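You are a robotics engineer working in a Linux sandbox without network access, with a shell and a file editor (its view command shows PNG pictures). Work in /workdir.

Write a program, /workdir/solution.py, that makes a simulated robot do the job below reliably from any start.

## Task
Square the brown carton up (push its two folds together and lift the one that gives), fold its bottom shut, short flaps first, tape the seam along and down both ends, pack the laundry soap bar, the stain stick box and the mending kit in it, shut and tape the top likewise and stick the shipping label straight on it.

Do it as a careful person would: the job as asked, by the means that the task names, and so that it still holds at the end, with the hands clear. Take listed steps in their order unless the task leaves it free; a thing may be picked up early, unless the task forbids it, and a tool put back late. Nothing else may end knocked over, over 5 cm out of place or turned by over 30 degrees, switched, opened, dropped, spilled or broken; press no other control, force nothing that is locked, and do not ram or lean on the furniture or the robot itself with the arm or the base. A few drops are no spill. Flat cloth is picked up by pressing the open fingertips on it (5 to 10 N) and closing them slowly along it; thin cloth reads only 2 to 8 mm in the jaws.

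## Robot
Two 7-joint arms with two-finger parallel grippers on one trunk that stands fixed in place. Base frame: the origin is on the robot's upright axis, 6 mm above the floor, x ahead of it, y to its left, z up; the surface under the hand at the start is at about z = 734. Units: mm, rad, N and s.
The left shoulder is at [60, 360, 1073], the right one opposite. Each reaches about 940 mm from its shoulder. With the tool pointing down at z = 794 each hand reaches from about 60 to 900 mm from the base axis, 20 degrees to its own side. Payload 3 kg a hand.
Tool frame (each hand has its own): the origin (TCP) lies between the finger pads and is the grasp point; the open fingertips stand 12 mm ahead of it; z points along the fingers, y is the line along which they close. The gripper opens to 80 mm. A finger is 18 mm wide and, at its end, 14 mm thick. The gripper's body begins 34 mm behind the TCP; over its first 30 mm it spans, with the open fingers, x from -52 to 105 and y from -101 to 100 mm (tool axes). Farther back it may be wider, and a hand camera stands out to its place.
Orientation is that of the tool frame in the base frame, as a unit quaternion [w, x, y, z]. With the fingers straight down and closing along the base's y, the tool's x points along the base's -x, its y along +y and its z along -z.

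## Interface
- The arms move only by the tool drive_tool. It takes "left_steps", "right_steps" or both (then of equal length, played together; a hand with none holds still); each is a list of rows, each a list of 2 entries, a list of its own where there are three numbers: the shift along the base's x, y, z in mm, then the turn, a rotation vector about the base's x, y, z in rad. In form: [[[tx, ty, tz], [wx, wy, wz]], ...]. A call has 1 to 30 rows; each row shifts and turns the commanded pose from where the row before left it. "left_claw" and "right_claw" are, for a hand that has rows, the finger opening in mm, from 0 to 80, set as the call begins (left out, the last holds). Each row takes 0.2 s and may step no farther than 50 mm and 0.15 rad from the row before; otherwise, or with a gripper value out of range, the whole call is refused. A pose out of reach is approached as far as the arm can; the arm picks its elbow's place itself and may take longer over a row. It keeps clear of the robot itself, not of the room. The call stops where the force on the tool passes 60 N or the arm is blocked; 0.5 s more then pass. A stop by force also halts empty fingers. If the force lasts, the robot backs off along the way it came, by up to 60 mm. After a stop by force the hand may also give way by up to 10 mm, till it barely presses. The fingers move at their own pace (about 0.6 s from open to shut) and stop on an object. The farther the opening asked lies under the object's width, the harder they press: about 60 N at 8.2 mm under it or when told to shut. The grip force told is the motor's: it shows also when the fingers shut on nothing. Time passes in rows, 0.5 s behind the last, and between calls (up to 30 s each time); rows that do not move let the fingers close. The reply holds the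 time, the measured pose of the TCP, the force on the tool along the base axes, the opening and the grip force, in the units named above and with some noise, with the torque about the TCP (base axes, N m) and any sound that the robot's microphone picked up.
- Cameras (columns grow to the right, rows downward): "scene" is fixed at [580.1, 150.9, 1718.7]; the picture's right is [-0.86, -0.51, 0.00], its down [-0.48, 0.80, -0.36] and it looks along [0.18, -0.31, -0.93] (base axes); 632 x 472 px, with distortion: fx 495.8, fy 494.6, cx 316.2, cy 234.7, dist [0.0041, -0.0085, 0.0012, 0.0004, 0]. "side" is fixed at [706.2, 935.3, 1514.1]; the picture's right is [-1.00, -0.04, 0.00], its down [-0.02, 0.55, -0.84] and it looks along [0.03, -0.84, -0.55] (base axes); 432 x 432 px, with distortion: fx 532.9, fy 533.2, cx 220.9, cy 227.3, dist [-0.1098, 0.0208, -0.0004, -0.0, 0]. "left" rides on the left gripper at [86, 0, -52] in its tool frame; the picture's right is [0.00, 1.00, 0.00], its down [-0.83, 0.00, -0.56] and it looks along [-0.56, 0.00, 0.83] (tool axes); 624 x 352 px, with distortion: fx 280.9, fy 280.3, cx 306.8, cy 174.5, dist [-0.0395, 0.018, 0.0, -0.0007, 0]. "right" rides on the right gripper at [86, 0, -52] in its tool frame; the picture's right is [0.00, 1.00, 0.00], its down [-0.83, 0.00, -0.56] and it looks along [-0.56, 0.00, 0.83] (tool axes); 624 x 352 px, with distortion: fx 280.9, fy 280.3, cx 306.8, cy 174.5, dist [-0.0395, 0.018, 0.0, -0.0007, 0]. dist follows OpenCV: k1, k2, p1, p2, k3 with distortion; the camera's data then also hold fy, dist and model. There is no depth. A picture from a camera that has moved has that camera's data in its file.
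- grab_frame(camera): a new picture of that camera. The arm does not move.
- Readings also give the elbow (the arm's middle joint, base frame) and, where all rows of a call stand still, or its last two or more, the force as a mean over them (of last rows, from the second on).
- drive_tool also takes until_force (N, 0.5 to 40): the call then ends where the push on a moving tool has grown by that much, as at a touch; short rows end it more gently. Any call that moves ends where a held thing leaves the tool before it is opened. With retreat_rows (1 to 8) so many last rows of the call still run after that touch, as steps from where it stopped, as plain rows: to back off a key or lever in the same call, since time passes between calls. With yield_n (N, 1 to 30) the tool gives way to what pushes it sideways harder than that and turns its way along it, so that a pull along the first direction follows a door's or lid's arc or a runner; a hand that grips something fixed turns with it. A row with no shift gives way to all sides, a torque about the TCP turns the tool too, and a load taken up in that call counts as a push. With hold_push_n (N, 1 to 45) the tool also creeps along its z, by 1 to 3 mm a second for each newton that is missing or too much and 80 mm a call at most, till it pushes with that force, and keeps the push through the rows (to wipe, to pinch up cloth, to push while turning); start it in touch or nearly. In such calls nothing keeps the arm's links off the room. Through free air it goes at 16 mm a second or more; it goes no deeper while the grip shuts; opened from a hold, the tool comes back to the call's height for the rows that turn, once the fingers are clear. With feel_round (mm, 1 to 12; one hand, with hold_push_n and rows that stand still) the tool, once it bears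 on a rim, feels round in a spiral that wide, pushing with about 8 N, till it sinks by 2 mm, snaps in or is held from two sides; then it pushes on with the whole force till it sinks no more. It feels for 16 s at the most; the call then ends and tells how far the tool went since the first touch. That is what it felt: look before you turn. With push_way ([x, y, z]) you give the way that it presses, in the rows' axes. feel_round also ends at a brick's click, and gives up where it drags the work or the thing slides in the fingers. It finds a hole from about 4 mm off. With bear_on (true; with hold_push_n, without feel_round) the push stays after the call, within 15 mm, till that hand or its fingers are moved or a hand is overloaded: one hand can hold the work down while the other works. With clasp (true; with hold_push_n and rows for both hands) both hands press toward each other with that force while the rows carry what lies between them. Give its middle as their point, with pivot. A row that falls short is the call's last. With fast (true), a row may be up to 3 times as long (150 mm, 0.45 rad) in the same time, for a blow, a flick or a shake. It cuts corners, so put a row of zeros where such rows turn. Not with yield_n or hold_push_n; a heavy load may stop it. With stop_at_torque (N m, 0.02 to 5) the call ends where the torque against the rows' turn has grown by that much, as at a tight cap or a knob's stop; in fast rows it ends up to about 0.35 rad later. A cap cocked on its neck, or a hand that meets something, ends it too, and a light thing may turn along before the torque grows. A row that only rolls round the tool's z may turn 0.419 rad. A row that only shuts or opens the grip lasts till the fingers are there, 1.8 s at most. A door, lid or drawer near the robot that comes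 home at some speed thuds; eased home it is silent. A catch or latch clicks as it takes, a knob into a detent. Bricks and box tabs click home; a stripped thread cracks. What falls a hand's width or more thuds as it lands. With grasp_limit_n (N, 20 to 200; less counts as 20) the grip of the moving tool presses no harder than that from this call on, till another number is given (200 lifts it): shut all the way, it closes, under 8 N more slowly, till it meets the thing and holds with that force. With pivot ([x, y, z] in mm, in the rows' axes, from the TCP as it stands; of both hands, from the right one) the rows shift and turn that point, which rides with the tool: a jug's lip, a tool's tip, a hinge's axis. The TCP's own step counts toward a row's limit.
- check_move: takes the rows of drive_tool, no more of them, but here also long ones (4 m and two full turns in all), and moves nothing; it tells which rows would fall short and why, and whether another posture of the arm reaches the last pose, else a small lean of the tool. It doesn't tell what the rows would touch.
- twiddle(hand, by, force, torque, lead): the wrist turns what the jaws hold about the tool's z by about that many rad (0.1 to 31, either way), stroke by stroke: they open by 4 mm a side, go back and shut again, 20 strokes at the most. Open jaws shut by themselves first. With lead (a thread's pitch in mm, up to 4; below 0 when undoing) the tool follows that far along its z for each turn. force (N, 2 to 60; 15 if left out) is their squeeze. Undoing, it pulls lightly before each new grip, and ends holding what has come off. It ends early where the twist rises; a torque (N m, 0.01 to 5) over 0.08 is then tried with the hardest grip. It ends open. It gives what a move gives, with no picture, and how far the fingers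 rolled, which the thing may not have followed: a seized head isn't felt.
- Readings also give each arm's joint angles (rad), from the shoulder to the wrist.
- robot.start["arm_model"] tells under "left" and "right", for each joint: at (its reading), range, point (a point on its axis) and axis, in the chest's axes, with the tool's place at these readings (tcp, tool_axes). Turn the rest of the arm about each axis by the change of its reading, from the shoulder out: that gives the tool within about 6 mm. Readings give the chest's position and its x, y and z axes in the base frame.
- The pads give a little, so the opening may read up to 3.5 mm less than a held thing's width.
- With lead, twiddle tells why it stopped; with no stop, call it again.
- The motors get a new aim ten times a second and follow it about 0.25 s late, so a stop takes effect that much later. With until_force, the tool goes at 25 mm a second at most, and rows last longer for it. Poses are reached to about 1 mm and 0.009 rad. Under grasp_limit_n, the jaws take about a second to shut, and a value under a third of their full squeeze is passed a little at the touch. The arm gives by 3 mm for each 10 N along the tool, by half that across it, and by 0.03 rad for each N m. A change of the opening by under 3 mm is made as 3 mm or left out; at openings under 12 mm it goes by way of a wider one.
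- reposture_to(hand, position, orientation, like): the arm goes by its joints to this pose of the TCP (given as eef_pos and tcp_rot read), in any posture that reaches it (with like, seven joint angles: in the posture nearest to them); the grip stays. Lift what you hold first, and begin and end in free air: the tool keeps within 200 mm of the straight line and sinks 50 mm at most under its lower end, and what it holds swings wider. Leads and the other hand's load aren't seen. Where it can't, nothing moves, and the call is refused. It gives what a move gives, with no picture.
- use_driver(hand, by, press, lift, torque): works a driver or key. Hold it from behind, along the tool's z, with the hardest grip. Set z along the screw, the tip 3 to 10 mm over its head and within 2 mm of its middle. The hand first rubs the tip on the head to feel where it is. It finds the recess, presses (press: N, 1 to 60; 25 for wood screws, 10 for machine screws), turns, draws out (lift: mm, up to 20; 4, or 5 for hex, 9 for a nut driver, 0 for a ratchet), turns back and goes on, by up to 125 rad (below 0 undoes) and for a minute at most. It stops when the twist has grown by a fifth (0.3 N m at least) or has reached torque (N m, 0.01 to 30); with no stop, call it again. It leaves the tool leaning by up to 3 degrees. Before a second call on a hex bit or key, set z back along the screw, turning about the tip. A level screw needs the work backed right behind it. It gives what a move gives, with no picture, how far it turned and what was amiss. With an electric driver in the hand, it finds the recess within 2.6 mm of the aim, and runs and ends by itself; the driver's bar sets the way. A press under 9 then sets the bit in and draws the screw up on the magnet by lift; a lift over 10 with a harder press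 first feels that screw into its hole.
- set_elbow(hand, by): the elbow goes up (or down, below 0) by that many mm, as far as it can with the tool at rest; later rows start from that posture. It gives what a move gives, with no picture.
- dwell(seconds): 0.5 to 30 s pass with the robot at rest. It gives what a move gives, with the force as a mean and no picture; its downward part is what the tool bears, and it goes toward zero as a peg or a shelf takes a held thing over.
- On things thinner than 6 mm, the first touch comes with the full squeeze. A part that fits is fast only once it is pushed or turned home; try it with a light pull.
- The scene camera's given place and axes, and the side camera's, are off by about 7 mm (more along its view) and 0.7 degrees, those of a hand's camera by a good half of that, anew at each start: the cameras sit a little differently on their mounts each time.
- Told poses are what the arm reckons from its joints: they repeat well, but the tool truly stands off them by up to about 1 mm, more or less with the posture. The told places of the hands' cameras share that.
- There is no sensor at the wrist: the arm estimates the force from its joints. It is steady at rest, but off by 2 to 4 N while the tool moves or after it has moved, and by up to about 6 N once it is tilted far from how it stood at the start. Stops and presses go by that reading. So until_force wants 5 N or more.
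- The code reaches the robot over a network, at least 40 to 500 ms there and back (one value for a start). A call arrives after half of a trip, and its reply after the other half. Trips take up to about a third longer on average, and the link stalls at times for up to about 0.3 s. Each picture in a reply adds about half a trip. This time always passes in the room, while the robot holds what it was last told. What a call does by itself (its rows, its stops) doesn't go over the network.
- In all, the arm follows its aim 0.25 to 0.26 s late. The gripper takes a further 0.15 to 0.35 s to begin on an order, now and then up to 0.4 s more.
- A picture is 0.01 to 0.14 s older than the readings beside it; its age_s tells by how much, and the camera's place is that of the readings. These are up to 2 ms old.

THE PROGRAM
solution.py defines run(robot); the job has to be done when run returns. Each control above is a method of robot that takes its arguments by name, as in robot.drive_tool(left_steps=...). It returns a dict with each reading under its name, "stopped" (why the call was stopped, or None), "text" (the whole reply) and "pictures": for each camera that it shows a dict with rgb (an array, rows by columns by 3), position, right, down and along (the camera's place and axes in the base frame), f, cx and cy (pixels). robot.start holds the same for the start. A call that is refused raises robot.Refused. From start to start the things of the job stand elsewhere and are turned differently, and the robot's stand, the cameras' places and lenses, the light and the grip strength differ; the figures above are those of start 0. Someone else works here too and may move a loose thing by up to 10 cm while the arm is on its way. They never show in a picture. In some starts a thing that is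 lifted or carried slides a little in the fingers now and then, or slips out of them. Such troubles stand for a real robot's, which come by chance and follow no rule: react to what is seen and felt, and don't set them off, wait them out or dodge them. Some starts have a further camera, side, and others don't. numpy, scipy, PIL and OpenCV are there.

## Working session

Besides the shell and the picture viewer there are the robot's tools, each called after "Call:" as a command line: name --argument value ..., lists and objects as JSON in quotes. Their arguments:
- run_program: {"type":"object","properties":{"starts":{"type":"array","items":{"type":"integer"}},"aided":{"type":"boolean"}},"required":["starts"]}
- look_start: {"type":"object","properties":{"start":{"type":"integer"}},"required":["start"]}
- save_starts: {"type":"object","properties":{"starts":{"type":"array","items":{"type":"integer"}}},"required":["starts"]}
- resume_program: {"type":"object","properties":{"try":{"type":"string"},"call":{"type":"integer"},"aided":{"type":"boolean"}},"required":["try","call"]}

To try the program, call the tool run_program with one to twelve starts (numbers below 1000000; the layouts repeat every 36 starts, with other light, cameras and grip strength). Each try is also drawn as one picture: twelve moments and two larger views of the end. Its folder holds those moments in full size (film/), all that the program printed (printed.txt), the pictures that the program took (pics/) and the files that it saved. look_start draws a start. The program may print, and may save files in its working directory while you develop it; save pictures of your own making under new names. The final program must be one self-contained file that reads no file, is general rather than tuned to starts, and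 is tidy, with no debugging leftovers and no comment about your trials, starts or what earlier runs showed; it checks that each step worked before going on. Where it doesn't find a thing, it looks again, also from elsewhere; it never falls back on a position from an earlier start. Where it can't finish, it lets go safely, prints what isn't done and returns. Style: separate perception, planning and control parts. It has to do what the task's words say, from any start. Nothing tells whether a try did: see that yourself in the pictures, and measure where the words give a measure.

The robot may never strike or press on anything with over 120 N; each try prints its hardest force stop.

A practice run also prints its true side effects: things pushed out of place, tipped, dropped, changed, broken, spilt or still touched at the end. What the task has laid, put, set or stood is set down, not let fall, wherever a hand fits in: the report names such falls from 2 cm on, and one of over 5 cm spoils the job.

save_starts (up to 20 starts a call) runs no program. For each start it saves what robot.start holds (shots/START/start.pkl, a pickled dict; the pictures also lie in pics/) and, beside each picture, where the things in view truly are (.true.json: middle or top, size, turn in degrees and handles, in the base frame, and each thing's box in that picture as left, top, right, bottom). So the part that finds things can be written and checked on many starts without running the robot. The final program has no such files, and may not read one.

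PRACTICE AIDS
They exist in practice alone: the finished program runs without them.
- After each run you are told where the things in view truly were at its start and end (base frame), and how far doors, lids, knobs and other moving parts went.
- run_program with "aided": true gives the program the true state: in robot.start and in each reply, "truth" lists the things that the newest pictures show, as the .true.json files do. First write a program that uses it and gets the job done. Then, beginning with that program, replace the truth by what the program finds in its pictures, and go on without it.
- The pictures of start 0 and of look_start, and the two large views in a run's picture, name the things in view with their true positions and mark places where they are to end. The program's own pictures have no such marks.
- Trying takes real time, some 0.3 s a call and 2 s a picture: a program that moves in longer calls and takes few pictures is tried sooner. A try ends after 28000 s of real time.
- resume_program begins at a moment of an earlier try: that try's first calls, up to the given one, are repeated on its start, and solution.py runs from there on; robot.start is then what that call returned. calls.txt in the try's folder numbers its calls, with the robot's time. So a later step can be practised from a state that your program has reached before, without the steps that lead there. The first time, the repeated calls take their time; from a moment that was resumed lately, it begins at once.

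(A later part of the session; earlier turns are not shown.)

Call:
run_program --starts '[2016,2017,2018,2019,2020,2021,2022,2023,2024,2025,2026,2027]' --aided true

```text
start 2016: the program ran to its end; ended at 1230 s after 555 calls; force stops 0; side effects: none; picture: runs/108_start2016/film.png
truly, at the start (base frame, mm): brown carton middle [716.0, -137.0, 735.0], turned -95.0 degrees; laundry soap bar middle [659.0, 50.0, 751.0], turned -174.0 degrees; brown carton inside top [671.0, -133.0, 822.0], turned -95.0 degrees; stain stick box middle [668.0, 144.0, 752.0], turned 12.0 degrees; mending kit middle [778.0, 85.0, 748.0], turned -120.0 degrees; shipping label middle [893.0, 109.0, 809.0], turned -104.0 degrees; brown carton back bottom flap middle [607.0, -297.0, 745.0], turned to 0.0 degrees (shut 90.0, open 0.0); brown carton back wall middle [700.0, -306.0, 745.0], turned to 178.0 degrees (shut 90.0, open 0.0); brown carton front bottom flap middle [622.0, -128.0, 735.0], turned to 0.0 degrees (shut 90.0, open 0.0); brown carton left bottom flap middle [629.0, -94.0, 742.0], turned to 0.0 degrees (shut 90.0, open 0.0); brown carton back top flap middle [794.0, -314.0, 745.0], turned to 0.0 degrees (shut 90.0, open 0.0); brown carton left wall middle [719.0, -102.0, 742.0], turned to 2.0 degrees (shut 90.0, open 0.0); label feeder middle [919.0, 103.0, 771.0], turned -104.0 degrees; brown carton front top flap middle [809.0, -145.0, 735.0], turned to 0.0 degrees (shut 90.0, open 0.0); brown carton left top flap middle [808.0, -110.0, 742.0], turned to 0.0 degrees (shut 90.0, open 0.0); blue tape gun middle [757.0, -561.0, 763.0], turned 14.0 degrees
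truly, at the end (base frame, mm): brown carton middle [680.0, -154.0, 786.0], turned 170.0 degrees; laundry soap bar middle [712.0, -84.0, 756.0], turned -99.0 degrees; brown carton inside top [695.0, -68.0, 742.0], turned 170.0 degrees; stain stick box middle [663.0, -93.0, 757.0], turned 81.0 degrees; mending kit middle [680.0, -102.0, 789.0], turned -98.0 degrees; shipping label middle [698.0, -21.0, 839.0], turned -99.0 degrees
truly, parts that move: brown carton back bottom flap turns from 90 (shut) to 0 (open) degrees: 0 at the start, -0.1 to 90.3 on the way, 90 at the end; brown carton back wall turns from 90 (shut) to 0 (open) degrees: 178 at the start, 45 to 178 on the way, 92.2 at the end; brown carton front bottom flap turns from 90 (shut) to 0 (open) degrees: 0 at the start, 0 to 90.3 on the way, 90 at the end; brown carton left bottom flap turns from 90 (shut) to 0 (open) degrees: 0 at the start, 0 to 152.5 on the way, 89.7 at the end; brown carton back top flap turns from 90 (shut) to 0 (open) degrees: 0 at the start, -0.2 to 90.3 on the way, 90.2 at the end; brown carton left wall turns from 90 (shut) to 0 (open) degrees: 2 at the start, 2 to 135 on the way, 87.8 at the end; brown carton front top flap turns from 90 (shut) to 0 (open) degrees: 0 at the start, -0.4 to 90.3 on the way, 90.2 at the end; brown carton left top flap turns from 90 (shut) to 0 (open) degrees: 0 at the start, 0 to 148.8 on the way, 89.9 at the end
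ALL DONE sim 1230s real 1502s

start 2017: the program ran to its end; ended at 1475 s after 576 calls; force stops 0; side effects: none; picture: runs/108_start2017/film.png
truly, at the start (base frame, mm): brown carton middle [583.0, 7.0, 751.0], turned -93.0 degrees; laundry soap bar middle [420.0, 140.0, 766.0], turned -88.0 degrees; brown carton inside top [539.0, 9.0, 838.0], turned -93.0 degrees; stain stick box middle [449.0, 238.0, 767.0], turned 16.0 degrees; mending kit middle [571.0, 213.0, 763.0], turned -86.0 degrees; shipping label middle [675.0, 252.0, 824.0], turned -109.0 degrees; brown carton back top flap middle [668.0, -167.0, 761.0], turned to 0.0 degrees (shut 90.0, open 0.0); brown carton back wall middle [575.0, -163.0, 761.0], turned to 178.0 degrees (shut 90.0, open 0.0); blue tape gun middle [648.0, -374.0, 778.0], turned 9.0 degrees; brown carton back bottom flap middle [481.0, -158.0, 761.0], turned to 0.0 degrees (shut 90.0, open 0.0); brown carton front top flap middle [677.0, 2.0, 751.0], turned to 0.0 degrees (shut 90.0, open 0.0); brown carton left top flap middle [675.0, 38.0, 758.0], turned to 0.0 degrees (shut 90.0, open 0.0); label feeder middle [700.0, 243.0, 787.0], turned -109.0 degrees; brown carton left wall middle [585.0, 42.0, 758.0], turned to 2.0 degrees (shut 90.0, open 0.0); brown carton front bottom flap middle [490.0, 12.0, 751.0], turned to 0.0 degrees (shut 90.0, open 0.0); brown carton left bottom flap middle [495.0, 47.0, 758.0], turned to 0.0 degrees (shut 90.0, open 0.0)
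truly, at the end (base frame, mm): brown carton middle [665.0, 81.0, 802.0], turned -6.0 degrees; laundry soap bar middle [636.0, -16.0, 772.0], turned 85.0 degrees; brown carton inside top [657.0, -6.0, 757.0], turned -6.0 degrees; stain stick box middle [682.0, -37.0, 773.0], turned 86.0 degrees; mending kit middle [650.0, -40.0, 804.0], turned 85.0 degrees; shipping label middle [662.0, 41.0, 854.0], turned -95.0 degrees
truly, parts that move: brown carton back top flap turns from 90 (shut) to 0 (open) degrees: 0 at the start, -0.7 to 90.3 on the way, 90.2 at the end; brown carton back wall turns from 90 (shut) to 0 (open) degrees: 178 at the start, 45 to 178 on the way, 92.2 at the end; brown carton back bottom flap turns from 90 (shut) to 0 (open) degrees: 0 at the start, 0 to 90.3 on the way, 90 at the end; brown carton front top flap turns from 90 (shut) to 0 (open) degrees: 0 at the start, 0 to 90.3 on the way, 90.2 at the end; brown carton left top flap turns from 90 (shut) to 0 (open) degrees: 0 at the start, -0.1 to 151.6 on the way, 91 at the end; brown carton left wall turns from 90 (shut) to 0 (open) degrees: 2 at the start, 2 to 135 on the way, 87.8 at the end; brown carton front bottom flap turns from 90 (shut) to 0 (open) degrees: 0 at the start, -0.2 to 90.3 on the way, 90 at the end; brown carton left bottom flap turns from 90 (shut) to 0 (open) degrees: 0 at the start, 0 to 151 on the way, 89.7 at the end
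ALL DONE sim 1475s real 1670s

start 2018: the program ran to its end; ended at 1490 s after 684 calls; force stops 0; side effects: none; picture: runs/108_start2018/film.png
truly, at the start (base frame, mm): brown carton middle [602.0, -132.0, 735.0], turned -84.0 degrees; laundry soap bar middle [576.0, 73.0, 750.0], turned 175.0 degrees; brown carton inside top [557.0, -137.0, 821.0], turned -84.0 degrees; stain stick box middle [439.0, 116.0, 751.0], turned -74.0 degrees; mending kit middle [608.0, 188.0, 747.0], turned -167.0 degrees; shipping label middle [728.0, 148.0, 808.0], turned -100.0 degrees; brown carton back wall middle [618.0, -301.0, 744.0], turned to 178.0 degrees (shut 90.0, open 0.0); brown carton back bottom flap middle [525.0, -310.0, 744.0], turned to 0.0 degrees (shut 90.0, open 0.0); brown carton right wall middle [622.0, -336.0, 738.0], turned to 2.0 degrees (shut 90.0, open 0.0); brown carton right bottom flap middle [532.0, -345.0, 738.0], turned to -0.0 degrees (shut 90.0, open 0.0); label feeder middle [754.0, 144.0, 770.0], turned -100.0 degrees; brown carton back top flap middle [712.0, -292.0, 744.0], turned to 0.0 degrees (shut 90.0, open 0.0); brown carton right top flap middle [711.0, -327.0, 738.0], turned to -0.0 degrees (shut 90.0, open 0.0); brown carton front bottom flap middle [508.0, -141.0, 735.0], turned to 0.0 degrees (shut 90.0, open 0.0); brown carton left wall middle [598.0, -97.0, 741.0], turned to 2.0 degrees (shut 90.0, open 0.0); brown carton left bottom flap middle [509.0, -106.0, 741.0], turned to 0.0 degrees (shut 90.0, open 0.0)
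truly, at the end (base frame, mm): brown carton middle [677.0, 29.0, 785.0], turned -10.0 degrees; laundry soap bar middle [639.0, -64.0, 756.0], turned 82.0 degrees; brown carton inside top [662.0, -57.0, 741.0], turned -10.0 degrees; stain stick box middle [685.0, -89.0, 756.0], turned 82.0 degrees; mending kit middle [654.0, -92.0, 788.0], turned -99.0 degrees; shipping label middle [669.0, -13.0, 838.0], turned -99.0 degrees
truly, parts that move: brown carton back wall turns from 90 (shut) to 0 (open) degrees: 178 at the start, 45 to 178 on the way, 92.2 at the end; brown carton back bottom flap turns from 90 (shut) to 0 (open) degrees: 0 at the start, 0 to 90.3 on the way, 90 at the end; brown carton right wall turns from 90 (shut) to 0 (open) degrees: 2 at the start, 2 to 135 on the way, 87.8 at the end; brown carton right bottom flap turns from 90 (shut) to 0 (open) degrees: -0 at the start, -0 to 153.4 on the way, 89.7 at the end; brown carton back top flap turns from 90 (shut) to 0 (open) degrees: 0 at the start, -0.7 to 90.3 on the way, 90.2 at the end; brown carton right top flap turns from 90 (shut) to 0 (open) degrees: -0 at the start, -0 to 150.2 on the way, 90 at the end; brown carton front bottom flap turns from 90 (shut) to 0 (open) degrees: 0 at the start, 0 to 90.3 on the way, 90 at the end; brown carton left wall turns from 90 (shut) to 0 (open) degrees: 2 at the start, 2 to 135 on the way, 87.8 at the end
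ALL DONE sim 1490s real 1719s

start 2019: the program ran to its end; ended at 1320 s after 546 calls; force stops 0; side effects: none; picture: runs/108_start2019/film.png
truly, at the start (base frame, mm): brown carton middle [733.0, -156.0, 733.0], turned -93.0 degrees; laundry soap bar middle [771.0, 35.0, 748.0], turned -1.0 degrees; brown carton inside top [688.0, -154.0, 820.0], turned -93.0 degrees; stain stick box middle [643.0, 34.0, 749.0], turned 3.0 degrees; mending kit middle [716.0, 130.0, 745.0], turned -55.0 degrees; shipping label middle [920.0, 139.0, 806.0], turned -70.0 degrees; brown carton back bottom flap middle [630.0, -321.0, 743.0], turned to 0.0 degrees (shut 90.0, open 0.0); brown carton right bottom flap middle [632.0, -356.0, 736.0], turned to -0.0 degrees (shut 90.0, open 0.0); brown carton front bottom flap middle [639.0, -151.0, 733.0], turned to 0.0 degrees (shut 90.0, open 0.0); brown carton back wall middle [724.0, -326.0, 743.0], turned to 178.0 degrees (shut 90.0, open 0.0); brown carton right wall middle [722.0, -361.0, 736.0], turned to 2.0 degrees (shut 90.0, open 0.0); brown carton left bottom flap middle [645.0, -116.0, 740.0], turned to 0.0 degrees (shut 90.0, open 0.0); brown carton left wall middle [735.0, -121.0, 740.0], turned to 2.0 degrees (shut 90.0, open 0.0); brown carton back top flap middle [818.0, -331.0, 743.0], turned to 0.0 degrees (shut 90.0, open 0.0); brown carton right top flap middle [812.0, -365.0, 736.0], turned to -0.0 degrees (shut 90.0, open 0.0); brown carton front top flap middle [827.0, -161.0, 733.0], turned to 0.0 degrees (shut 90.0, open 0.0)
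truly, at the end (base frame, mm): brown carton middle [727.0, -65.0, 784.0], turned -11.0 degrees; laundry soap bar middle [688.0, -165.0, 754.0], turned 79.0 degrees; brown carton inside top [711.0, -151.0, 739.0], turned -11.0 degrees; stain stick box middle [733.0, -185.0, 755.0], turned 80.0 degrees; mending kit middle [701.0, -185.0, 786.0], turned 81.0 degrees; shipping label middle [718.0, -107.0, 836.0], turned -99.0 degrees
truly, parts that move: brown carton back bottom flap turns from 90 (shut) to 0 (open) degrees: 0 at the start, -0.1 to 90.3 on the way, 90 at the end; brown carton right bottom flap turns from 90 (shut) to 0 (open) degrees: -0 at the start, -0 to 151.2 on the way, 89.7 at the end; brown carton front bottom flap turns from 90 (shut) to 0 (open) degrees: 0 at the start, -0.2 to 90.3 on the way, 90 at the end; brown carton back wall turns from 90 (shut) to 0 (open) degrees: 178 at the start, 45 to 178 on the way, 92.2 at the end; brown carton right wall turns from 90 (shut) to 0 (open) degrees: 2 at the start, 2 to 135 on the way, 87.8 at the end; brown carton left bottom flap turns from 90 (shut) to 0 (open) degrees: 0 at the start, 0 to 151.3 on the way, 89.7 at the end; brown carton left wall turns from 90 (shut) to 0 (open) degrees: 2 at the start, 2 to 135 on the way, 87.8 at the end; brown carton back top flap turns from 90 (shut) to 0 (open) degrees: 0 at the start, -0.5 to 90.3 on the way, 90.2 at the end
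ALL DONE sim 1320s real 1566s

start 2020: the program ran to its end; ended at 1514 s after 600 calls; force stops 0; side effects: none; picture: runs/108_start2020/film.png
truly, at the start (base frame, mm): brown carton middle [639.0, -221.0, 748.0], turned -103.0 degrees; laundry soap bar middle [577.0, -14.0, 763.0], turned 161.0 degrees; brown carton inside top [596.0, -211.0, 835.0], turned -103.0 degrees; stain stick box middle [554.0, 94.0, 764.0], turned 159.0 degrees; mending kit middle [661.0, 114.0, 760.0], turned -93.0 degrees; shipping label middle [759.0, 27.0, 822.0], turned -103.0 degrees; brown carton back bottom flap middle [510.0, -365.0, 758.0], turned to 0.0 degrees (shut 90.0, open 0.0); brown carton back wall middle [601.0, -386.0, 758.0], turned to 178.0 degrees (shut 90.0, open 0.0); brown carton right bottom flap middle [506.0, -401.0, 751.0], turned to -0.0 degrees (shut 90.0, open 0.0); brown carton right wall middle [593.0, -421.0, 751.0], turned to 2.0 degrees (shut 90.0, open 0.0); brown carton front bottom flap middle [548.0, -200.0, 748.0], turned to 0.0 degrees (shut 90.0, open 0.0); brown carton left bottom flap middle [559.0, -166.0, 755.0], turned to 0.0 degrees (shut 90.0, open 0.0); label feeder middle [785.0, 21.0, 784.0], turned -103.0 degrees; brown carton back top flap middle [693.0, -407.0, 758.0], turned to 0.0 degrees (shut 90.0, open 0.0); brown carton left wall middle [647.0, -187.0, 755.0], turned to 2.0 degrees (shut 90.0, open 0.0); brown carton right top flap middle [681.0, -441.0, 751.0], turned to -0.0 degrees (shut 90.0, open 0.0)
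truly, at the end (base frame, mm): brown carton middle [731.0, -64.0, 799.0], turned -15.0 degrees; laundry soap bar middle [682.0, -154.0, 769.0], turned 76.0 degrees; brown carton inside top [709.0, -148.0, 754.0], turned -15.0 degrees; stain stick box middle [723.0, -180.0, 770.0], turned 75.0 degrees; mending kit middle [694.0, -182.0, 801.0], turned 75.0 degrees; shipping label middle [715.0, -104.0, 851.0], turned -104.0 degrees
truly, parts that move: brown carton back bottom flap turns from 90 (shut) to 0 (open) degrees: 0 at the start, 0 to 90.4 on the way, 90 at the end; brown carton back wall turns from 90 (shut) to 0 (open) degrees: 178 at the start, 45 to 178 on the way, 89.3 at the end; brown carton right bottom flap turns from 90 (shut) to 0 (open) degrees: -0 at the start, -0 to 153.9 on the way, 89.7 at the end; brown carton right wall turns from 90 (shut) to 0 (open) degrees: 2 at the start, 2 to 135 on the way, 90.7 at the end; brown carton front bottom flap turns from 90 (shut) to 0 (open) degrees: 0 at the start, 0 to 90.5 on the way, 90 at the end; brown carton left bottom flap turns from 90 (shut) to 0 (open) degrees: 0 at the start, 0 to 152.5 on the way, 89.7 at the end; brown carton back top flap turns from 90 (shut) to 0 (open) degrees: 0 at the start, -0.3 to 90.4 on the way, 90.2 at the end; brown carton left wall turns from 90 (shut) to 0 (open) degrees: 2 at the start, 2 to 135 on the way, 90.7 at the end
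ALL DONE sim 1514s real 1718s

start 2021: the program ran to its end; ended at 1294 s after 553 calls; force stops 0; side effects: none; picture: runs/108_start2021/film.png
truly, at the start (base frame, mm): brown carton middle [677.0, -107.0, 746.0], turned -87.0 degrees; laundry soap bar middle [543.0, 58.0, 761.0], turned 34.0 degrees; brown carton inside top [633.0, -109.0, 832.0], turned -87.0 degrees; stain stick box middle [539.0, 174.0, 762.0], turned -4.0 degrees; mending kit middle [695.0, 101.0, 758.0], turned 112.0 degrees; shipping label middle [794.0, 155.0, 819.0], turned -87.0 degrees; brown carton back wall middle [686.0, -276.0, 755.0], turned to 178.0 degrees (shut 90.0, open 0.0); brown carton back bottom flap middle [592.0, -281.0, 755.0], turned to 0.0 degrees (shut 90.0, open 0.0); brown carton right wall middle [687.0, -312.0, 749.0], turned to 2.0 degrees (shut 90.0, open 0.0); brown carton right bottom flap middle [598.0, -316.0, 749.0], turned to -0.0 degrees (shut 90.0, open 0.0); brown carton back top flap middle [779.0, -272.0, 755.0], turned to 0.0 degrees (shut 90.0, open 0.0); brown carton right top flap middle [777.0, -307.0, 749.0], turned to -0.0 degrees (shut 90.0, open 0.0); brown carton front bottom flap middle [583.0, -111.0, 746.0], turned to 0.0 degrees (shut 90.0, open 0.0); brown carton left wall middle [675.0, -71.0, 752.0], turned to 2.0 degrees (shut 90.0, open 0.0); brown carton left bottom flap middle [586.0, -76.0, 752.0], turned to 0.0 degrees (shut 90.0, open 0.0); brown carton front top flap middle [771.0, -102.0, 746.0], turned to 0.0 degrees (shut 90.0, open 0.0)
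truly, at the end (base frame, mm): brown carton middle [681.0, -138.0, 796.0], turned 170.0 degrees; laundry soap bar middle [669.0, -59.0, 767.0], turned 82.0 degrees; brown carton inside top [696.0, -53.0, 752.0], turned 170.0 degrees; stain stick box middle [713.0, -84.0, 767.0], turned 82.0 degrees; mending kit middle [682.0, -87.0, 799.0], turned -98.0 degrees; shipping label middle [699.0, -9.0, 849.0], turned -99.0 degrees
truly, parts that move: brown carton back wall turns from 90 (shut) to 0 (open) degrees: 178 at the start, 45 to 178 on the way, 92.1 at the end; brown carton back bottom flap turns from 90 (shut) to 0 (open) degrees: 0 at the start, -0.7 to 90.3 on the way, 90 at the end; brown carton right wall turns from 90 (shut) to 0 (open) degrees: 2 at the start, 2 to 135 on the way, 87.9 at the end; brown carton right bottom flap turns from 90 (shut) to 0 (open) degrees: -0 at the start, -0 to 151.8 on the way, 89.7 at the end; brown carton back top flap turns from 90 (shut) to 0 (open) degrees: 0 at the start, 0 to 90.3 on the way, 90.2 at the end; brown carton right top flap turns from 90 (shut) to 0 (open) degrees: -0 at the start, -0 to 151.2 on the way, 90.6 at the end; brown carton front bottom flap turns from 90 (shut) to 0 (open) degrees: 0 at the start, 0 to 90.3 on the way, 90 at the end; brown carton left wall turns from 90 (shut) to 0 (open) degrees: 2 at the start, 2 to 135 on the way, 87.9 at the end
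ALL DONE sim 1294s real 1535s

start 2022: the program ran to its end; ended at 2021 s after 1124 calls; force stops 0; side effects: none; picture: runs/108_start2022/film.png
truly, at the start (base frame, mm): brown carton middle [725.0, -70.0, 745.0], turned -94.0 degrees; laundry soap bar middle [719.0, 110.0, 760.0], turned 167.0 degrees; brown carton inside top [680.0, -67.0, 831.0], turned -94.0 degrees; stain stick box middle [627.0, 218.0, 761.0], turned -135.0 degrees; mending kit middle [769.0, 202.0, 757.0], turned -94.0 degrees; shipping label middle [873.0, 175.0, 818.0], turned -94.0 degrees; brown carton back bottom flap middle [619.0, -233.0, 754.0], turned to 0.0 degrees (shut 90.0, open 0.0); brown carton front bottom flap middle [631.0, -64.0, 745.0], turned to 0.0 degrees (shut 90.0, open 0.0); brown carton right bottom flap middle [620.0, -268.0, 748.0], turned to -0.0 degrees (shut 90.0, open 0.0); brown carton left bottom flap middle [637.0, -29.0, 751.0], turned to 0.0 degrees (shut 90.0, open 0.0); brown carton back wall middle [712.0, -240.0, 754.0], turned to 178.0 degrees (shut 90.0, open 0.0); brown carton right wall middle [710.0, -275.0, 748.0], turned to 2.0 degrees (shut 90.0, open 0.0); brown carton left wall middle [727.0, -35.0, 751.0], turned to 2.0 degrees (shut 90.0, open 0.0); brown carton back top flap middle [806.0, -246.0, 754.0], turned to 0.0 degrees (shut 90.0, open 0.0); brown carton front top flap middle [818.0, -77.0, 745.0], turned to 0.0 degrees (shut 90.0, open 0.0); brown carton right top flap middle [799.0, -281.0, 748.0], turned to -0.0 degrees (shut 90.0, open 0.0)
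truly, at the end (base frame, mm): brown carton middle [720.0, -106.0, 795.0], turned -90.0 degrees; laundry soap bar middle [614.0, -134.0, 766.0], turned -178.0 degrees; brown carton inside top [633.0, -106.0, 751.0], turned -90.0 degrees; stain stick box middle [605.0, -85.0, 767.0], turned 180.0 degrees; mending kit middle [720.0, 202.0, 757.0], turned -94.0 degrees; shipping label middle [873.0, 175.0, 818.0], turned -94.0 degrees; brown carton left top flap middle [632.0, 13.0, 885.0], turned to 0.0 degrees (shut 90.0, open 0.0); label feeder middle [899.0, 173.0, 780.0], turned -94.0 degrees; brown carton left wall middle [632.0, 13.0, 795.0], turned to 87.8 degrees (shut 90.0, open 0.0); brown carton left bottom flap middle [634.0, -31.0, 748.0], turned to 89.9 degrees (shut 90.0, open 0.0); brown carton front top flap middle [718.0, -106.0, 889.0], turned to 1.4 degrees (shut 90.0, open 0.0); brown carton back top flap middle [546.0, -112.0, 889.0], turned to 0.1 degrees (shut 90.0, open 0.0)
truly, parts that move: brown carton back bottom flap turns from 90 (shut) to 0 (open) degrees: 0 at the start, -0.3 to 90.3 on the way, 90.2 at the end; brown carton front bottom flap turns from 90 (shut) to 0 (open) degrees: 0 at the start, -0.2 to 90.3 on the way, 90.1 at the end; brown carton right bottom flap turns from 90 (shut) to 0 (open) degrees: -0 at the start, -0 to 150.1 on the way, 89.9 at the end; brown carton left bottom flap turns from 90 (shut) to 0 (open) degrees: 0 at the start, 0 to 149.7 on the way, 89.9 at the end; brown carton back wall turns from 90 (shut) to 0 (open) degrees: 178 at the start, 45 to 178 on the way, 92.2 at the end; brown carton right wall turns from 90 (shut) to 0 (open) degrees: 2 at the start, 2 to 135 on the way, 87.8 at the end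; brown carton left wall turns from 90 (shut) to 0 (open) degrees: 2 at the start, 2 to 135 on the way, 87.8 at the end; brown carton back top flap turns from 90 (shut) to 0 (open) degrees: 0 at the start, -0.8 to 5 on the way, 0.1 at the end
FAILED step 7 call 1124: Failure not packed: mending kit sim 2021s real 1756s

start 2023: the program ran to its end; ended at 1333 s after 572 calls; force stops 0; side effects: none; picture: runs/108_start2023/film.png
truly, at the start (base frame, mm): brown carton middle [540.0, -235.0, 735.0], turned -87.0 degrees; laundry soap bar middle [470.0, -1.0, 751.0], turned 158.0 degrees; brown carton inside top [495.0, -238.0, 822.0], turned -87.0 degrees; stain stick box middle [527.0, 78.0, 752.0], turned 177.0 degrees; mending kit middle [616.0, -24.0, 748.0], turned -24.0 degrees; shipping label middle [791.0, -1.0, 809.0], turned -83.0 degrees; brown carton back wall middle [548.0, -405.0, 745.0], turned to 178.0 degrees (shut 90.0, open 0.0); brown carton back bottom flap middle [454.0, -410.0, 745.0], turned to 0.0 degrees (shut 90.0, open 0.0); brown carton back top flap middle [642.0, -400.0, 745.0], turned to 0.0 degrees (shut 90.0, open 0.0); brown carton front bottom flap middle [446.0, -240.0, 735.0], turned to 0.0 degrees (shut 90.0, open 0.0); brown carton left wall middle [538.0, -200.0, 742.0], turned to 2.0 degrees (shut 90.0, open 0.0); brown carton left bottom flap middle [448.0, -205.0, 742.0], turned to 0.0 degrees (shut 90.0, open 0.0); brown carton front top flap middle [634.0, -231.0, 735.0], turned to 0.0 degrees (shut 90.0, open 0.0); brown carton left top flap middle [628.0, -196.0, 742.0], turned to 0.0 degrees (shut 90.0, open 0.0); blue tape gun middle [607.0, -587.0, 763.0], turned 6.0 degrees; label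 feeder middle [817.0, 2.0, 771.0], turned -83.0 degrees
truly, at the end (base frame, mm): brown carton middle [526.0, -118.0, 786.0], turned 20.0 degrees; laundry soap bar middle [576.0, -181.0, 757.0], turned 110.0 degrees; brown carton inside top [555.0, -199.0, 741.0], turned 20.0 degrees; stain stick box middle [526.0, -181.0, 757.0], turned -70.0 degrees; mending kit middle [551.0, -163.0, 789.0], turned 112.0 degrees; shipping label middle [542.0, -158.0, 839.0], turned -69.0 degrees; blue tape gun middle [608.0, -595.0, 763.0], turned 6.0 degrees
truly, parts that move: brown carton back wall turns from 90 (shut) to 0 (open) degrees: 178 at the start, 45 to 178 on the way, 92.2 at the end; brown carton back bottom flap turns from 90 (shut) to 0 (open) degrees: 0 at the start, -0.1 to 90.3 on the way, 90 at the end; brown carton back top flap turns from 90 (shut) to 0 (open) degrees: 0 at the start, -0.4 to 90.3 on the way, 90.2 at the end; brown carton front bottom flap turns from 90 (shut) to 0 (open) degrees: 0 at the start, 0 to 90.3 on the way, 90 at the end; brown carton left wall turns from 90 (shut) to 0 (open) degrees: 2 at the start, 2 to 135 on the way, 87.8 at the end; brown carton left bottom flap turns from 90 (shut) to 0 (open) degrees: 0 at the start, 0 to 150.3 on the way, 89.7 at the end; brown carton front top flap turns from 90 (shut) to 0 (open) degrees: 0 at the start, -0.8 to 90.3 on the way, 90.2 at the end; brown carton left top flap turns from 90 (shut) to 0 (open) degrees: 0 at the start, 0 to 151.1 on the way, 90.7 at the end
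ALL DONE sim 1333s real 1599s

start 2024: the program ran to its end; ended at 1238 s after 543 calls; force stops 0; side effects: none; picture: runs/108_start2024/film.png
truly, at the start (base frame, mm): brown carton middle [600.0, -112.0, 741.0], turned -70.0 degrees; laundry soap bar middle [608.0, 75.0, 756.0], turned -8.0 degrees; brown carton inside top [559.0, -127.0, 828.0], turned -70.0 degrees; stain stick box middle [502.0, 192.0, 757.0], turned -120.0 degrees; mending kit middle [597.0, 182.0, 753.0], turned -89.0 degrees; shipping label middle [736.0, 168.0, 814.0], turned -90.0 degrees; brown carton back bottom flap middle [572.0, -304.0, 751.0], turned to 0.0 degrees (shut 90.0, open 0.0); brown carton back wall middle [660.0, -271.0, 751.0], turned to 178.0 degrees (shut 90.0, open 0.0); brown carton front bottom flap middle [513.0, -145.0, 741.0], turned to 0.0 degrees (shut 90.0, open 0.0); brown carton left bottom flap middle [504.0, -110.0, 748.0], turned to 0.0 degrees (shut 90.0, open 0.0); brown carton back top flap middle [748.0, -238.0, 751.0], turned to 0.0 degrees (shut 90.0, open 0.0); brown carton left wall middle [588.0, -79.0, 748.0], turned to 2.0 degrees (shut 90.0, open 0.0); brown carton right top flap middle [756.0, -273.0, 744.0], turned to -0.0 degrees (shut 90.0, open 0.0); blue tape gun middle [662.0, -534.0, 768.0], turned 20.0 degrees; label feeder middle [762.0, 168.0, 777.0], turned -90.0 degrees; brown carton front top flap middle [688.0, -79.0, 741.0], turned to 0.0 degrees (shut 90.0, open 0.0)
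truly, at the end (base frame, mm): brown carton middle [685.0, -157.0, 792.0], turned 170.0 degrees; laundry soap bar middle [673.0, -80.0, 762.0], turned -100.0 degrees; brown carton inside top [700.0, -72.0, 747.0], turned 170.0 degrees; stain stick box middle [720.0, -104.0, 763.0], turned -98.0 degrees; mending kit middle [685.0, -107.0, 794.0], turned 82.0 degrees; shipping label middle [699.0, -25.0, 844.0], turned -99.0 degrees; blue tape gun middle [661.0, -534.0, 768.0], turned 20.0 degrees
truly, parts that move: brown carton back bottom flap turns from 90 (shut) to 0 (open) degrees: 0 at the start, -0.1 to 90.3 on the way, 90 at the end; brown carton back wall turns from 90 (shut) to 0 (open) degrees: 178 at the start, 45 to 178 on the way, 92.2 at the end; brown carton front bottom flap turns from 90 (shut) to 0 (open) degrees: 0 at the start, 0 to 90.3 on the way, 90 at the end; brown carton left bottom flap turns from 90 (shut) to 0 (open) degrees: 0 at the start, 0 to 151.3 on the way, 89.7 at the end; brown carton back top flap turns from 90 (shut) to 0 (open) degrees: 0 at the start, -0.2 to 90.3 on the way, 90.2 at the end; brown carton left wall turns from 90 (shut) to 0 (open) degrees: 2 at the start, 2 to 135 on the way, 87.8 at the end; brown carton right top flap turns from 90 (shut) to 0 (open) degrees: -0 at the start, -0.3 to 153.3 on the way, 91.8 at the end; brown carton front top flap turns from 90 (shut) to 0 (open) degrees: 0 at the start, -0.1 to 90.4 on the way, 90.2 at the end
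ALL DONE sim 1238s real 1468s

start 2025: the program ran to its end; ended at 1588 s after 667 calls; force stops 0; side effects: none; picture: runs/108_start2025/film.png
truly, at the start (base frame, mm): brown carton middle [779.0, -243.0, 745.0], turned -98.0 degrees; laundry soap bar middle [642.0, -47.0, 760.0], turned 124.0 degrees; brown carton inside top [735.0, -237.0, 831.0], turned -98.0 degrees; stain stick box middle [631.0, 48.0, 761.0], turned -7.0 degrees; mending kit middle [745.0, -23.0, 757.0], turned -82.0 degrees; shipping label middle [837.0, 18.0, 818.0], turned -95.0 degrees; brown carton back bottom flap middle [662.0, -398.0, 755.0], turned to 0.0 degrees (shut 90.0, open 0.0); brown carton right bottom flap middle [660.0, -433.0, 748.0], turned to -0.0 degrees (shut 90.0, open 0.0); brown carton back wall middle [754.0, -411.0, 755.0], turned to 178.0 degrees (shut 90.0, open 0.0); brown carton front bottom flap middle [686.0, -230.0, 745.0], turned to 0.0 degrees (shut 90.0, open 0.0); brown carton right wall middle [749.0, -446.0, 748.0], turned to 2.0 degrees (shut 90.0, open 0.0); brown carton left bottom flap middle [695.0, -196.0, 752.0], turned to 0.0 degrees (shut 90.0, open 0.0); brown carton left wall middle [784.0, -208.0, 752.0], turned to 2.0 degrees (shut 90.0, open 0.0); label feeder middle [863.0, 16.0, 780.0], turned -95.0 degrees; brown carton back top flap middle [847.0, -425.0, 755.0], turned to 0.0 degrees (shut 90.0, open 0.0); brown carton right top flap middle [838.0, -459.0, 748.0], turned to -0.0 degrees (shut 90.0, open 0.0)
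truly, at the end (base frame, mm): brown carton middle [728.0, -52.0, 795.0], turned -14.0 degrees; laundry soap bar middle [682.0, -148.0, 766.0], turned -104.0 degrees; brown carton inside top [706.0, -136.0, 751.0], turned -14.0 degrees; stain stick box middle [726.0, -173.0, 767.0], turned -105.0 degrees; mending kit middle [693.0, -172.0, 798.0], turned 77.0 degrees; shipping label middle [720.0, -96.0, 848.0], turned -104.0 degrees
truly, parts that move: brown carton back bottom flap turns from 90 (shut) to 0 (open) degrees: 0 at the start, 0 to 90.3 on the way, 90 at the end; brown carton right bottom flap turns from 90 (shut) to 0 (open) degrees: -0 at the start, -0 to 148.9 on the way, 89.7 at the end; brown carton back wall turns from 90 (shut) to 0 (open) degrees: 178 at the start, 45 to 178 on the way, 91.8 at the end; brown carton front bottom flap turns from 90 (shut) to 0 (open) degrees: 0 at the start, 0 to 90.3 on the way, 90 at the end; brown carton right wall turns from 90 (shut) to 0 (open) degrees: 2 at the start, 2 to 135 on the way, 88.2 at the end; brown carton left bottom flap turns from 90 (shut) to 0 (open) degrees: 0 at the start, 0 to 149.3 on the way, 89.7 at the end; brown carton left wall turns from 90 (shut) to 0 (open) degrees: 2 at the start, 2 to 135 on the way, 88.2 at the end; brown carton back top flap turns from 90 (shut) to 0 (open) degrees: 0 at the start, 0 to 90.3 on the way, 90.2 at the end
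ALL DONE sim 1588s real 1899s

start 2026: the program ran to its end; ended at 1353 s after 579 calls; force stops 0; side effects: none; picture: runs/108_start2026/film.png
truly, at the start (base frame, mm): brown carton middle [715.0, -168.0, 743.0], turned -89.0 degrees; laundry soap bar middle [786.0, 19.0, 758.0], turned 3.0 degrees; brown carton inside top [670.0, -169.0, 830.0], turned -89.0 degrees; stain stick box middle [601.0, 137.0, 759.0], turned 2.0 degrees; mending kit middle [624.0, 56.0, 755.0], turned 157.0 degrees; shipping label middle [812.0, 119.0, 816.0], turned -88.0 degrees; brown carton back bottom flap middle [625.0, -340.0, 753.0], turned to 0.0 degrees (shut 90.0, open 0.0); brown carton back wall middle [719.0, -338.0, 753.0], turned to 178.0 degrees (shut 90.0, open 0.0); brown carton right bottom flap middle [630.0, -375.0, 746.0], turned to -0.0 degrees (shut 90.0, open 0.0); brown carton front bottom flap middle [621.0, -170.0, 743.0], turned to 0.0 degrees (shut 90.0, open 0.0); brown carton left bottom flap middle [624.0, -135.0, 750.0], turned to 0.0 degrees (shut 90.0, open 0.0); brown carton right wall middle [720.0, -373.0, 746.0], turned to 2.0 degrees (shut 90.0, open 0.0); brown carton left wall middle [714.0, -133.0, 750.0], turned to 2.0 degrees (shut 90.0, open 0.0); brown carton back top flap middle [813.0, -336.0, 753.0], turned to 0.0 degrees (shut 90.0, open 0.0); brown carton right top flap middle [810.0, -371.0, 746.0], turned to -0.0 degrees (shut 90.0, open 0.0); brown carton front top flap middle [809.0, -166.0, 743.0], turned to 0.0 degrees (shut 90.0, open 0.0)
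truly, at the end (base frame, mm): brown carton middle [705.0, 20.0, 794.0], turned -10.0 degrees; laundry soap bar middle [668.0, -75.0, 764.0], turned 81.0 degrees; stain stick box middle [713.0, -98.0, 765.0], turned 82.0 degrees; mending kit middle [680.0, -101.0, 796.0], turned 82.0 degrees; shipping label middle [697.0, -22.0, 846.0], turned -99.0 degrees
truly, parts that move: brown carton back bottom flap turns from 90 (shut) to 0 (open) degrees: 0 at the start, -0.1 to 90.3 on the way, 90 at the end; brown carton back wall turns from 90 (shut) to 0 (open) degrees: 178 at the start, 45 to 178 on the way, 92.2 at the end; brown carton right bottom flap turns from 90 (shut) to 0 (open) degrees: -0 at the start, -0 to 152.6 on the way, 89.7 at the end; brown carton front bottom flap turns from 90 (shut) to 0 (open) degrees: 0 at the start, 0 to 90.3 on the way, 90 at the end; brown carton left bottom flap turns from 90 (shut) to 0 (open) degrees: 0 at the start, 0 to 150.5 on the way, 89.7 at the end; brown carton right wall turns from 90 (shut) to 0 (open) degrees: 2 at the start, 2 to 135 on the way, 87.8 at the end; brown carton left wall turns from 90 (shut) to 0 (open) degrees: 2 at the start, 2 to 135 on the way, 87.8 at the end; brown carton back top flap turns from 90 (shut) to 0 (open) degrees: 0 at the start, -1.6 to 90.3 on the way, 90.2 at the end
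ALL DONE sim 1353s real 1565s

start 2027: the program ran to its end; ended at 1447 s after 575 calls; force stops 1, the hardest at 60 N; side effects: none; picture: runs/108_start2027/film.png
truly, at the start (base frame, mm): brown carton middle [604.0, -43.0, 746.0], turned -86.0 degrees; laundry soap bar middle [576.0, 127.0, 761.0], turned -13.0 degrees; brown carton inside top [559.0, -46.0, 833.0], turned -86.0 degrees; stain stick box middle [504.0, 231.0, 762.0], turned 4.0 degrees; mending kit middle [605.0, 246.0, 758.0], turned 79.0 degrees; shipping label middle [716.0, 220.0, 819.0], turned -86.0 degrees; brown carton back bottom flap middle [522.0, -219.0, 756.0], turned to 0.0 degrees (shut 90.0, open 0.0); brown carton back wall middle [616.0, -212.0, 756.0], turned to 178.0 degrees (shut 90.0, open 0.0); brown carton front bottom flap middle [510.0, -50.0, 746.0], turned to 0.0 degrees (shut 90.0, open 0.0); brown carton left bottom flap middle [512.0, -14.0, 753.0], turned to 0.0 degrees (shut 90.0, open 0.0); brown carton left wall middle [601.0, -8.0, 753.0], turned to 2.0 degrees (shut 90.0, open 0.0); brown carton back top flap middle [709.0, -206.0, 756.0], turned to 0.0 degrees (shut 90.0, open 0.0); label feeder middle [742.0, 222.0, 782.0], turned -86.0 degrees; brown carton front top flap middle [697.0, -36.0, 746.0], turned to 0.0 degrees (shut 90.0, open 0.0); brown carton left top flap middle [691.0, -2.0, 753.0], turned to 0.0 degrees (shut 90.0, open 0.0); blue tape gun middle [658.0, -476.0, 773.0], turned 14.0 degrees
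truly, at the end (base frame, mm): brown carton middle [632.0, -42.0, 797.0], turned 180.0 degrees; laundry soap bar middle [604.0, 54.0, 767.0], turned 91.0 degrees; stain stick box middle [655.0, 72.0, 768.0], turned 89.0 degrees; mending kit middle [620.0, 78.0, 799.0], turned -88.0 degrees; shipping label middle [624.0, 88.0, 849.0], turned -90.0 degrees; blue tape gun middle [659.0, -476.0, 773.0], turned 14.0 degrees
truly, parts that move: brown carton back bottom flap turns from 90 (shut) to 0 (open) degrees: 0 at the start, 0 to 90.3 on the way, 90 at the end; brown carton back wall turns from 90 (shut) to 0 (open) degrees: 178 at the start, 45 to 178 on the way, 92.2 at the end; brown carton front bottom flap turns from 90 (shut) to 0 (open) degrees: 0 at the start, 0 to 90.3 on the way, 90 at the end; brown carton left bottom flap turns from 90 (shut) to 0 (open) degrees: 0 at the start, 0 to 152.3 on the way, 89.7 at the end; brown carton left wall turns from 90 (shut) to 0 (open) degrees: 2 at the start, 2 to 135 on the way, 87.8 at the end; brown carton back top flap turns from 90 (shut) to 0 (open) degrees: 0 at the start, -1.7 to 90.4 on the way, 90.3 at the end; brown carton front top flap turns from 90 (shut) to 0 (open) degrees: 0 at the start, 0 to 90.4 on the way, 90.2 at the end; brown carton left top flap turns from 90 (shut) to 0 (open) degrees: 0 at the start, 0 to 150.5 on the way, 90.4 at the end
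ALL DONE sim 1446s real 1663s
```

```bash
cd /workdir; grep -n "!!\|leant" runs/108*/log.txt | cut -c10-170 | head -20; sed -n '/STEP 7/,$p' runs/108_start2022/log.txt | sed -n '/dragging_free.*mending/,$p' | grep -v "_exact_gap\|open_in_step\|_cross\|wait<" | sed 's/ q[-0-9.,]*//g; s/carto:.*kit:/kit:/; s/ label.*//' | cut -c1-150 | sed -n 1,75p
```

```text
start2017/log.txt:934:  !! Slipped stopped in row 12 (right hand): the held thing left the tool; the commanded pose is now th
start2018/log.txt:528:  !! Slipped stopped in row 5 (right hand): the held thing left the tool; the commanded pose is now the
start2018/log.txt:570:  !! Slipped stopped in row 5 (right hand): the held thing left the tool; the commanded pose is now the
start2022/log.txt:1641:  !! Failure not packed: mending kit
start2025/log.txt:958:  !! Slipped stopped in row 4 (right hand): the held thing left the tool; the commanded pose is now the
start2025/log.txt:1355:  !! Failure the tape did not run along the seam
start2027/log.txt:428:  !! Stopped stopped in row 16 (left hand): the force on the tool passed its limit at 60 N (the reading
```

```bash
cd /workdir && sed -n '/STEP 7/,$p' runs/108_start2022/log.txt | sed -n '/seen_in_carton laund/,$p' | grep -v "_exact_gap\|open_in_step\|_cross\|wait<\|travel<" | sed 's/ q[-0-9.,]*//g; s/carto:.*kit:/kit:/; s/ label.*//' | cut -c1-130 | sed -n 1,75p
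```

```text
     seen_in_carton laund 744 (-42.0, 2.0)
     seen_in_carton stain 768 (10.0, 44.0)
     seen_in_carton laund 744 (-42.0, 2.0)
     good_grip left mending kit -> None 
[310] 706s drag<pack  |l 769,200,787 F0,-1,3 g13.9
[311] 707s press<drag  |l 769,200,785 F0,-1,3 g13.9
[312] 708s press<drag  |l 769,200,783 F1,-1,3 g13.9
[313] 709s press<drag  |l 769,200,783 F-1,-0,6 g13.6
[314] 710s press<drag  |l 769,201,783 F-2,-0,8 g13.6
[315] 712s press<drag  |l 770,201,783 F-3,-0,10 g13.6
[316] 714s drag<pack  |l 711,201,783 F4,-0,6 g13.9/0.7
[317] 715s drag<pack  |l 709,201,848 F0,-0,1 g13.9
[320] snap<look PIC left kit:720,202,757/-94
     find_fallen mending kit -> 718.9,203.0,86.2 
[323] snap<look PIC left kit:720,202,757/-94
[326] snap<look PIC left kit:720,202,757/-94
     find_fallen mending kit -> 719.1,203.1,86.5 
     good_grip left mending kit -> (0 12 20) 
[329] snap<pack_good PIC left kit:720,202,757/-94
     track mending kit -> 720.4,203.3,86.2 
[330] 735s take_good<pack_good  |l 720,201,829 F-2,-0,0 g71.5
[351] 770s take_good<pack_good  |l 720,202,788 F-0,0,2 g71.3
[352] 772s take_good<pack_good  |l 720,202,781 F0,-0,1 g71.3 stopped in row 3 (left hand): the force on the tool changed by as muc
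[353] 773s take_good<pack_good  |l 720,202,810 F-1,0,-0 g71.3
[356] snap<look PIC left kit:720,202,757/-94
     find_fallen mending kit -> 718.7,203.3,86.1 
[359] snap<look PIC left kit:720,202,757/-94
[362] snap<look PIC left kit:720,202,757/-94
     find_fallen mending kit -> 719.0,203.0,86.4 
     good_grip left mending kit -> (0 12 20) 
[365] snap<pack_good PIC left kit:720,202,757/-94
     track mending kit -> 720.2,203.2,86.2 
[366] 795s take_good<pack_good  |l 721,199,829 F-1,0,1 g71.9
[380] 819s take_good<pack_good  |l 721,201,788 F1,0,2 g70.4
[381] 820s take_good<pack_good  |l 721,201,783 F-0,0,2 g70.4 stopped in row 3 (left hand): the force on the tool changed by as muc
[382] 821s take_good<pack_good  |l 720,202,810 F-1,-1,0 g70.4
[385] snap<look PIC left kit:720,202,757/-94
     find_fallen mending kit -> 718.9,203.2,86.1 
[388] snap<look PIC left kit:720,202,757/-94
[391] snap<look PIC left kit:720,202,757/-94
     find_fallen mending kit -> 719.1,203.0,86.3 
     good_grip left mending kit -> (0 12 20) 
[394] snap<pack_good PIC left kit:720,202,757/-94
     track mending kit -> 720.3,203.3,86.1 
[395] 842s take_good<pack_good  |l 721,202,830 F0,-0,0 g71.9
[403] 854s take_good<pack_good  |l 720,202,788 F-1,-1,2 g73.3
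[404] 855s take_good<pack_good  |l 720,202,781 F-3,-1,2 g73.3 stopped in row 4 (left hand): the force on the tool changed by as mu
[405] 856s take_good<pack_good  |l 720,202,810 F-1,-1,-0 g73.3
[408] snap<look PIC left kit:720,202,757/-94
     find_fallen mending kit -> 718.8,203.1,86.1 
[411] snap<look PIC left kit:720,202,757/-94
[414] snap<look PIC left kit:720,202,757/-94
     find_fallen mending kit -> 719.1,202.9,86.4 
     good_grip left mending kit -> (0 12 20) 
[417] snap<pack_good PIC left kit:720,202,757/-94
     track mending kit -> 720.4,203.6,86.2 
[418] 877s take_good<pack_good  |l 721,202,829 F-0,-1,2 g71.9
[426] 890s take_good<pack_good  |l 720,201,788 F-1,-1,1 g73.3
[427] 891s take_good<pack_good  |l 720,202,783 F-1,-0,2 g73.3 stopped in row 3 (left hand): the force on the tool changed by as mu
[428] 892s take_good<pack_good  |l 720,202,810 F-1,-0,-0 g73.3
[431] snap<look PIC left kit:720,202,757/-94
     find_fallen mending kit -> 719.0,203.5,86.0 
[434] snap<look PIC left kit:720,202,757/-94
[437] snap<look PIC left kit:720,202,757/-94
     find_fallen mending kit -> 719.3,203.0,86.3 
     good_grip left mending kit -> (0 12 20) 
[440] snap<pack_good PIC left kit:720,202,757/-94
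     track mending kit -> 720.4,203.6,86.2 
[441] 913s take_good<pack_good  |l 720,200,829 F-1,-1,0 g71.9
[458] 942s take_good<pack_good  |l 721,202,788 F-1,-1,2 g70.2
[459] 944s take_good<pack_good  |l 720,202,781 F-3,0,3 g70.2 stopped in row 4 (left hand): the force on the tool changed by as muc
[460] 945s take_good<pack_good  |l 720,202,809 F-1,-1,1 g70.2
[463] snap<look PIC left kit:720,202,757/-94
     find_fallen mending kit -> 718.7,203.6,86.0 
[466] snap<look PIC left kit:720,202,757/-94
```

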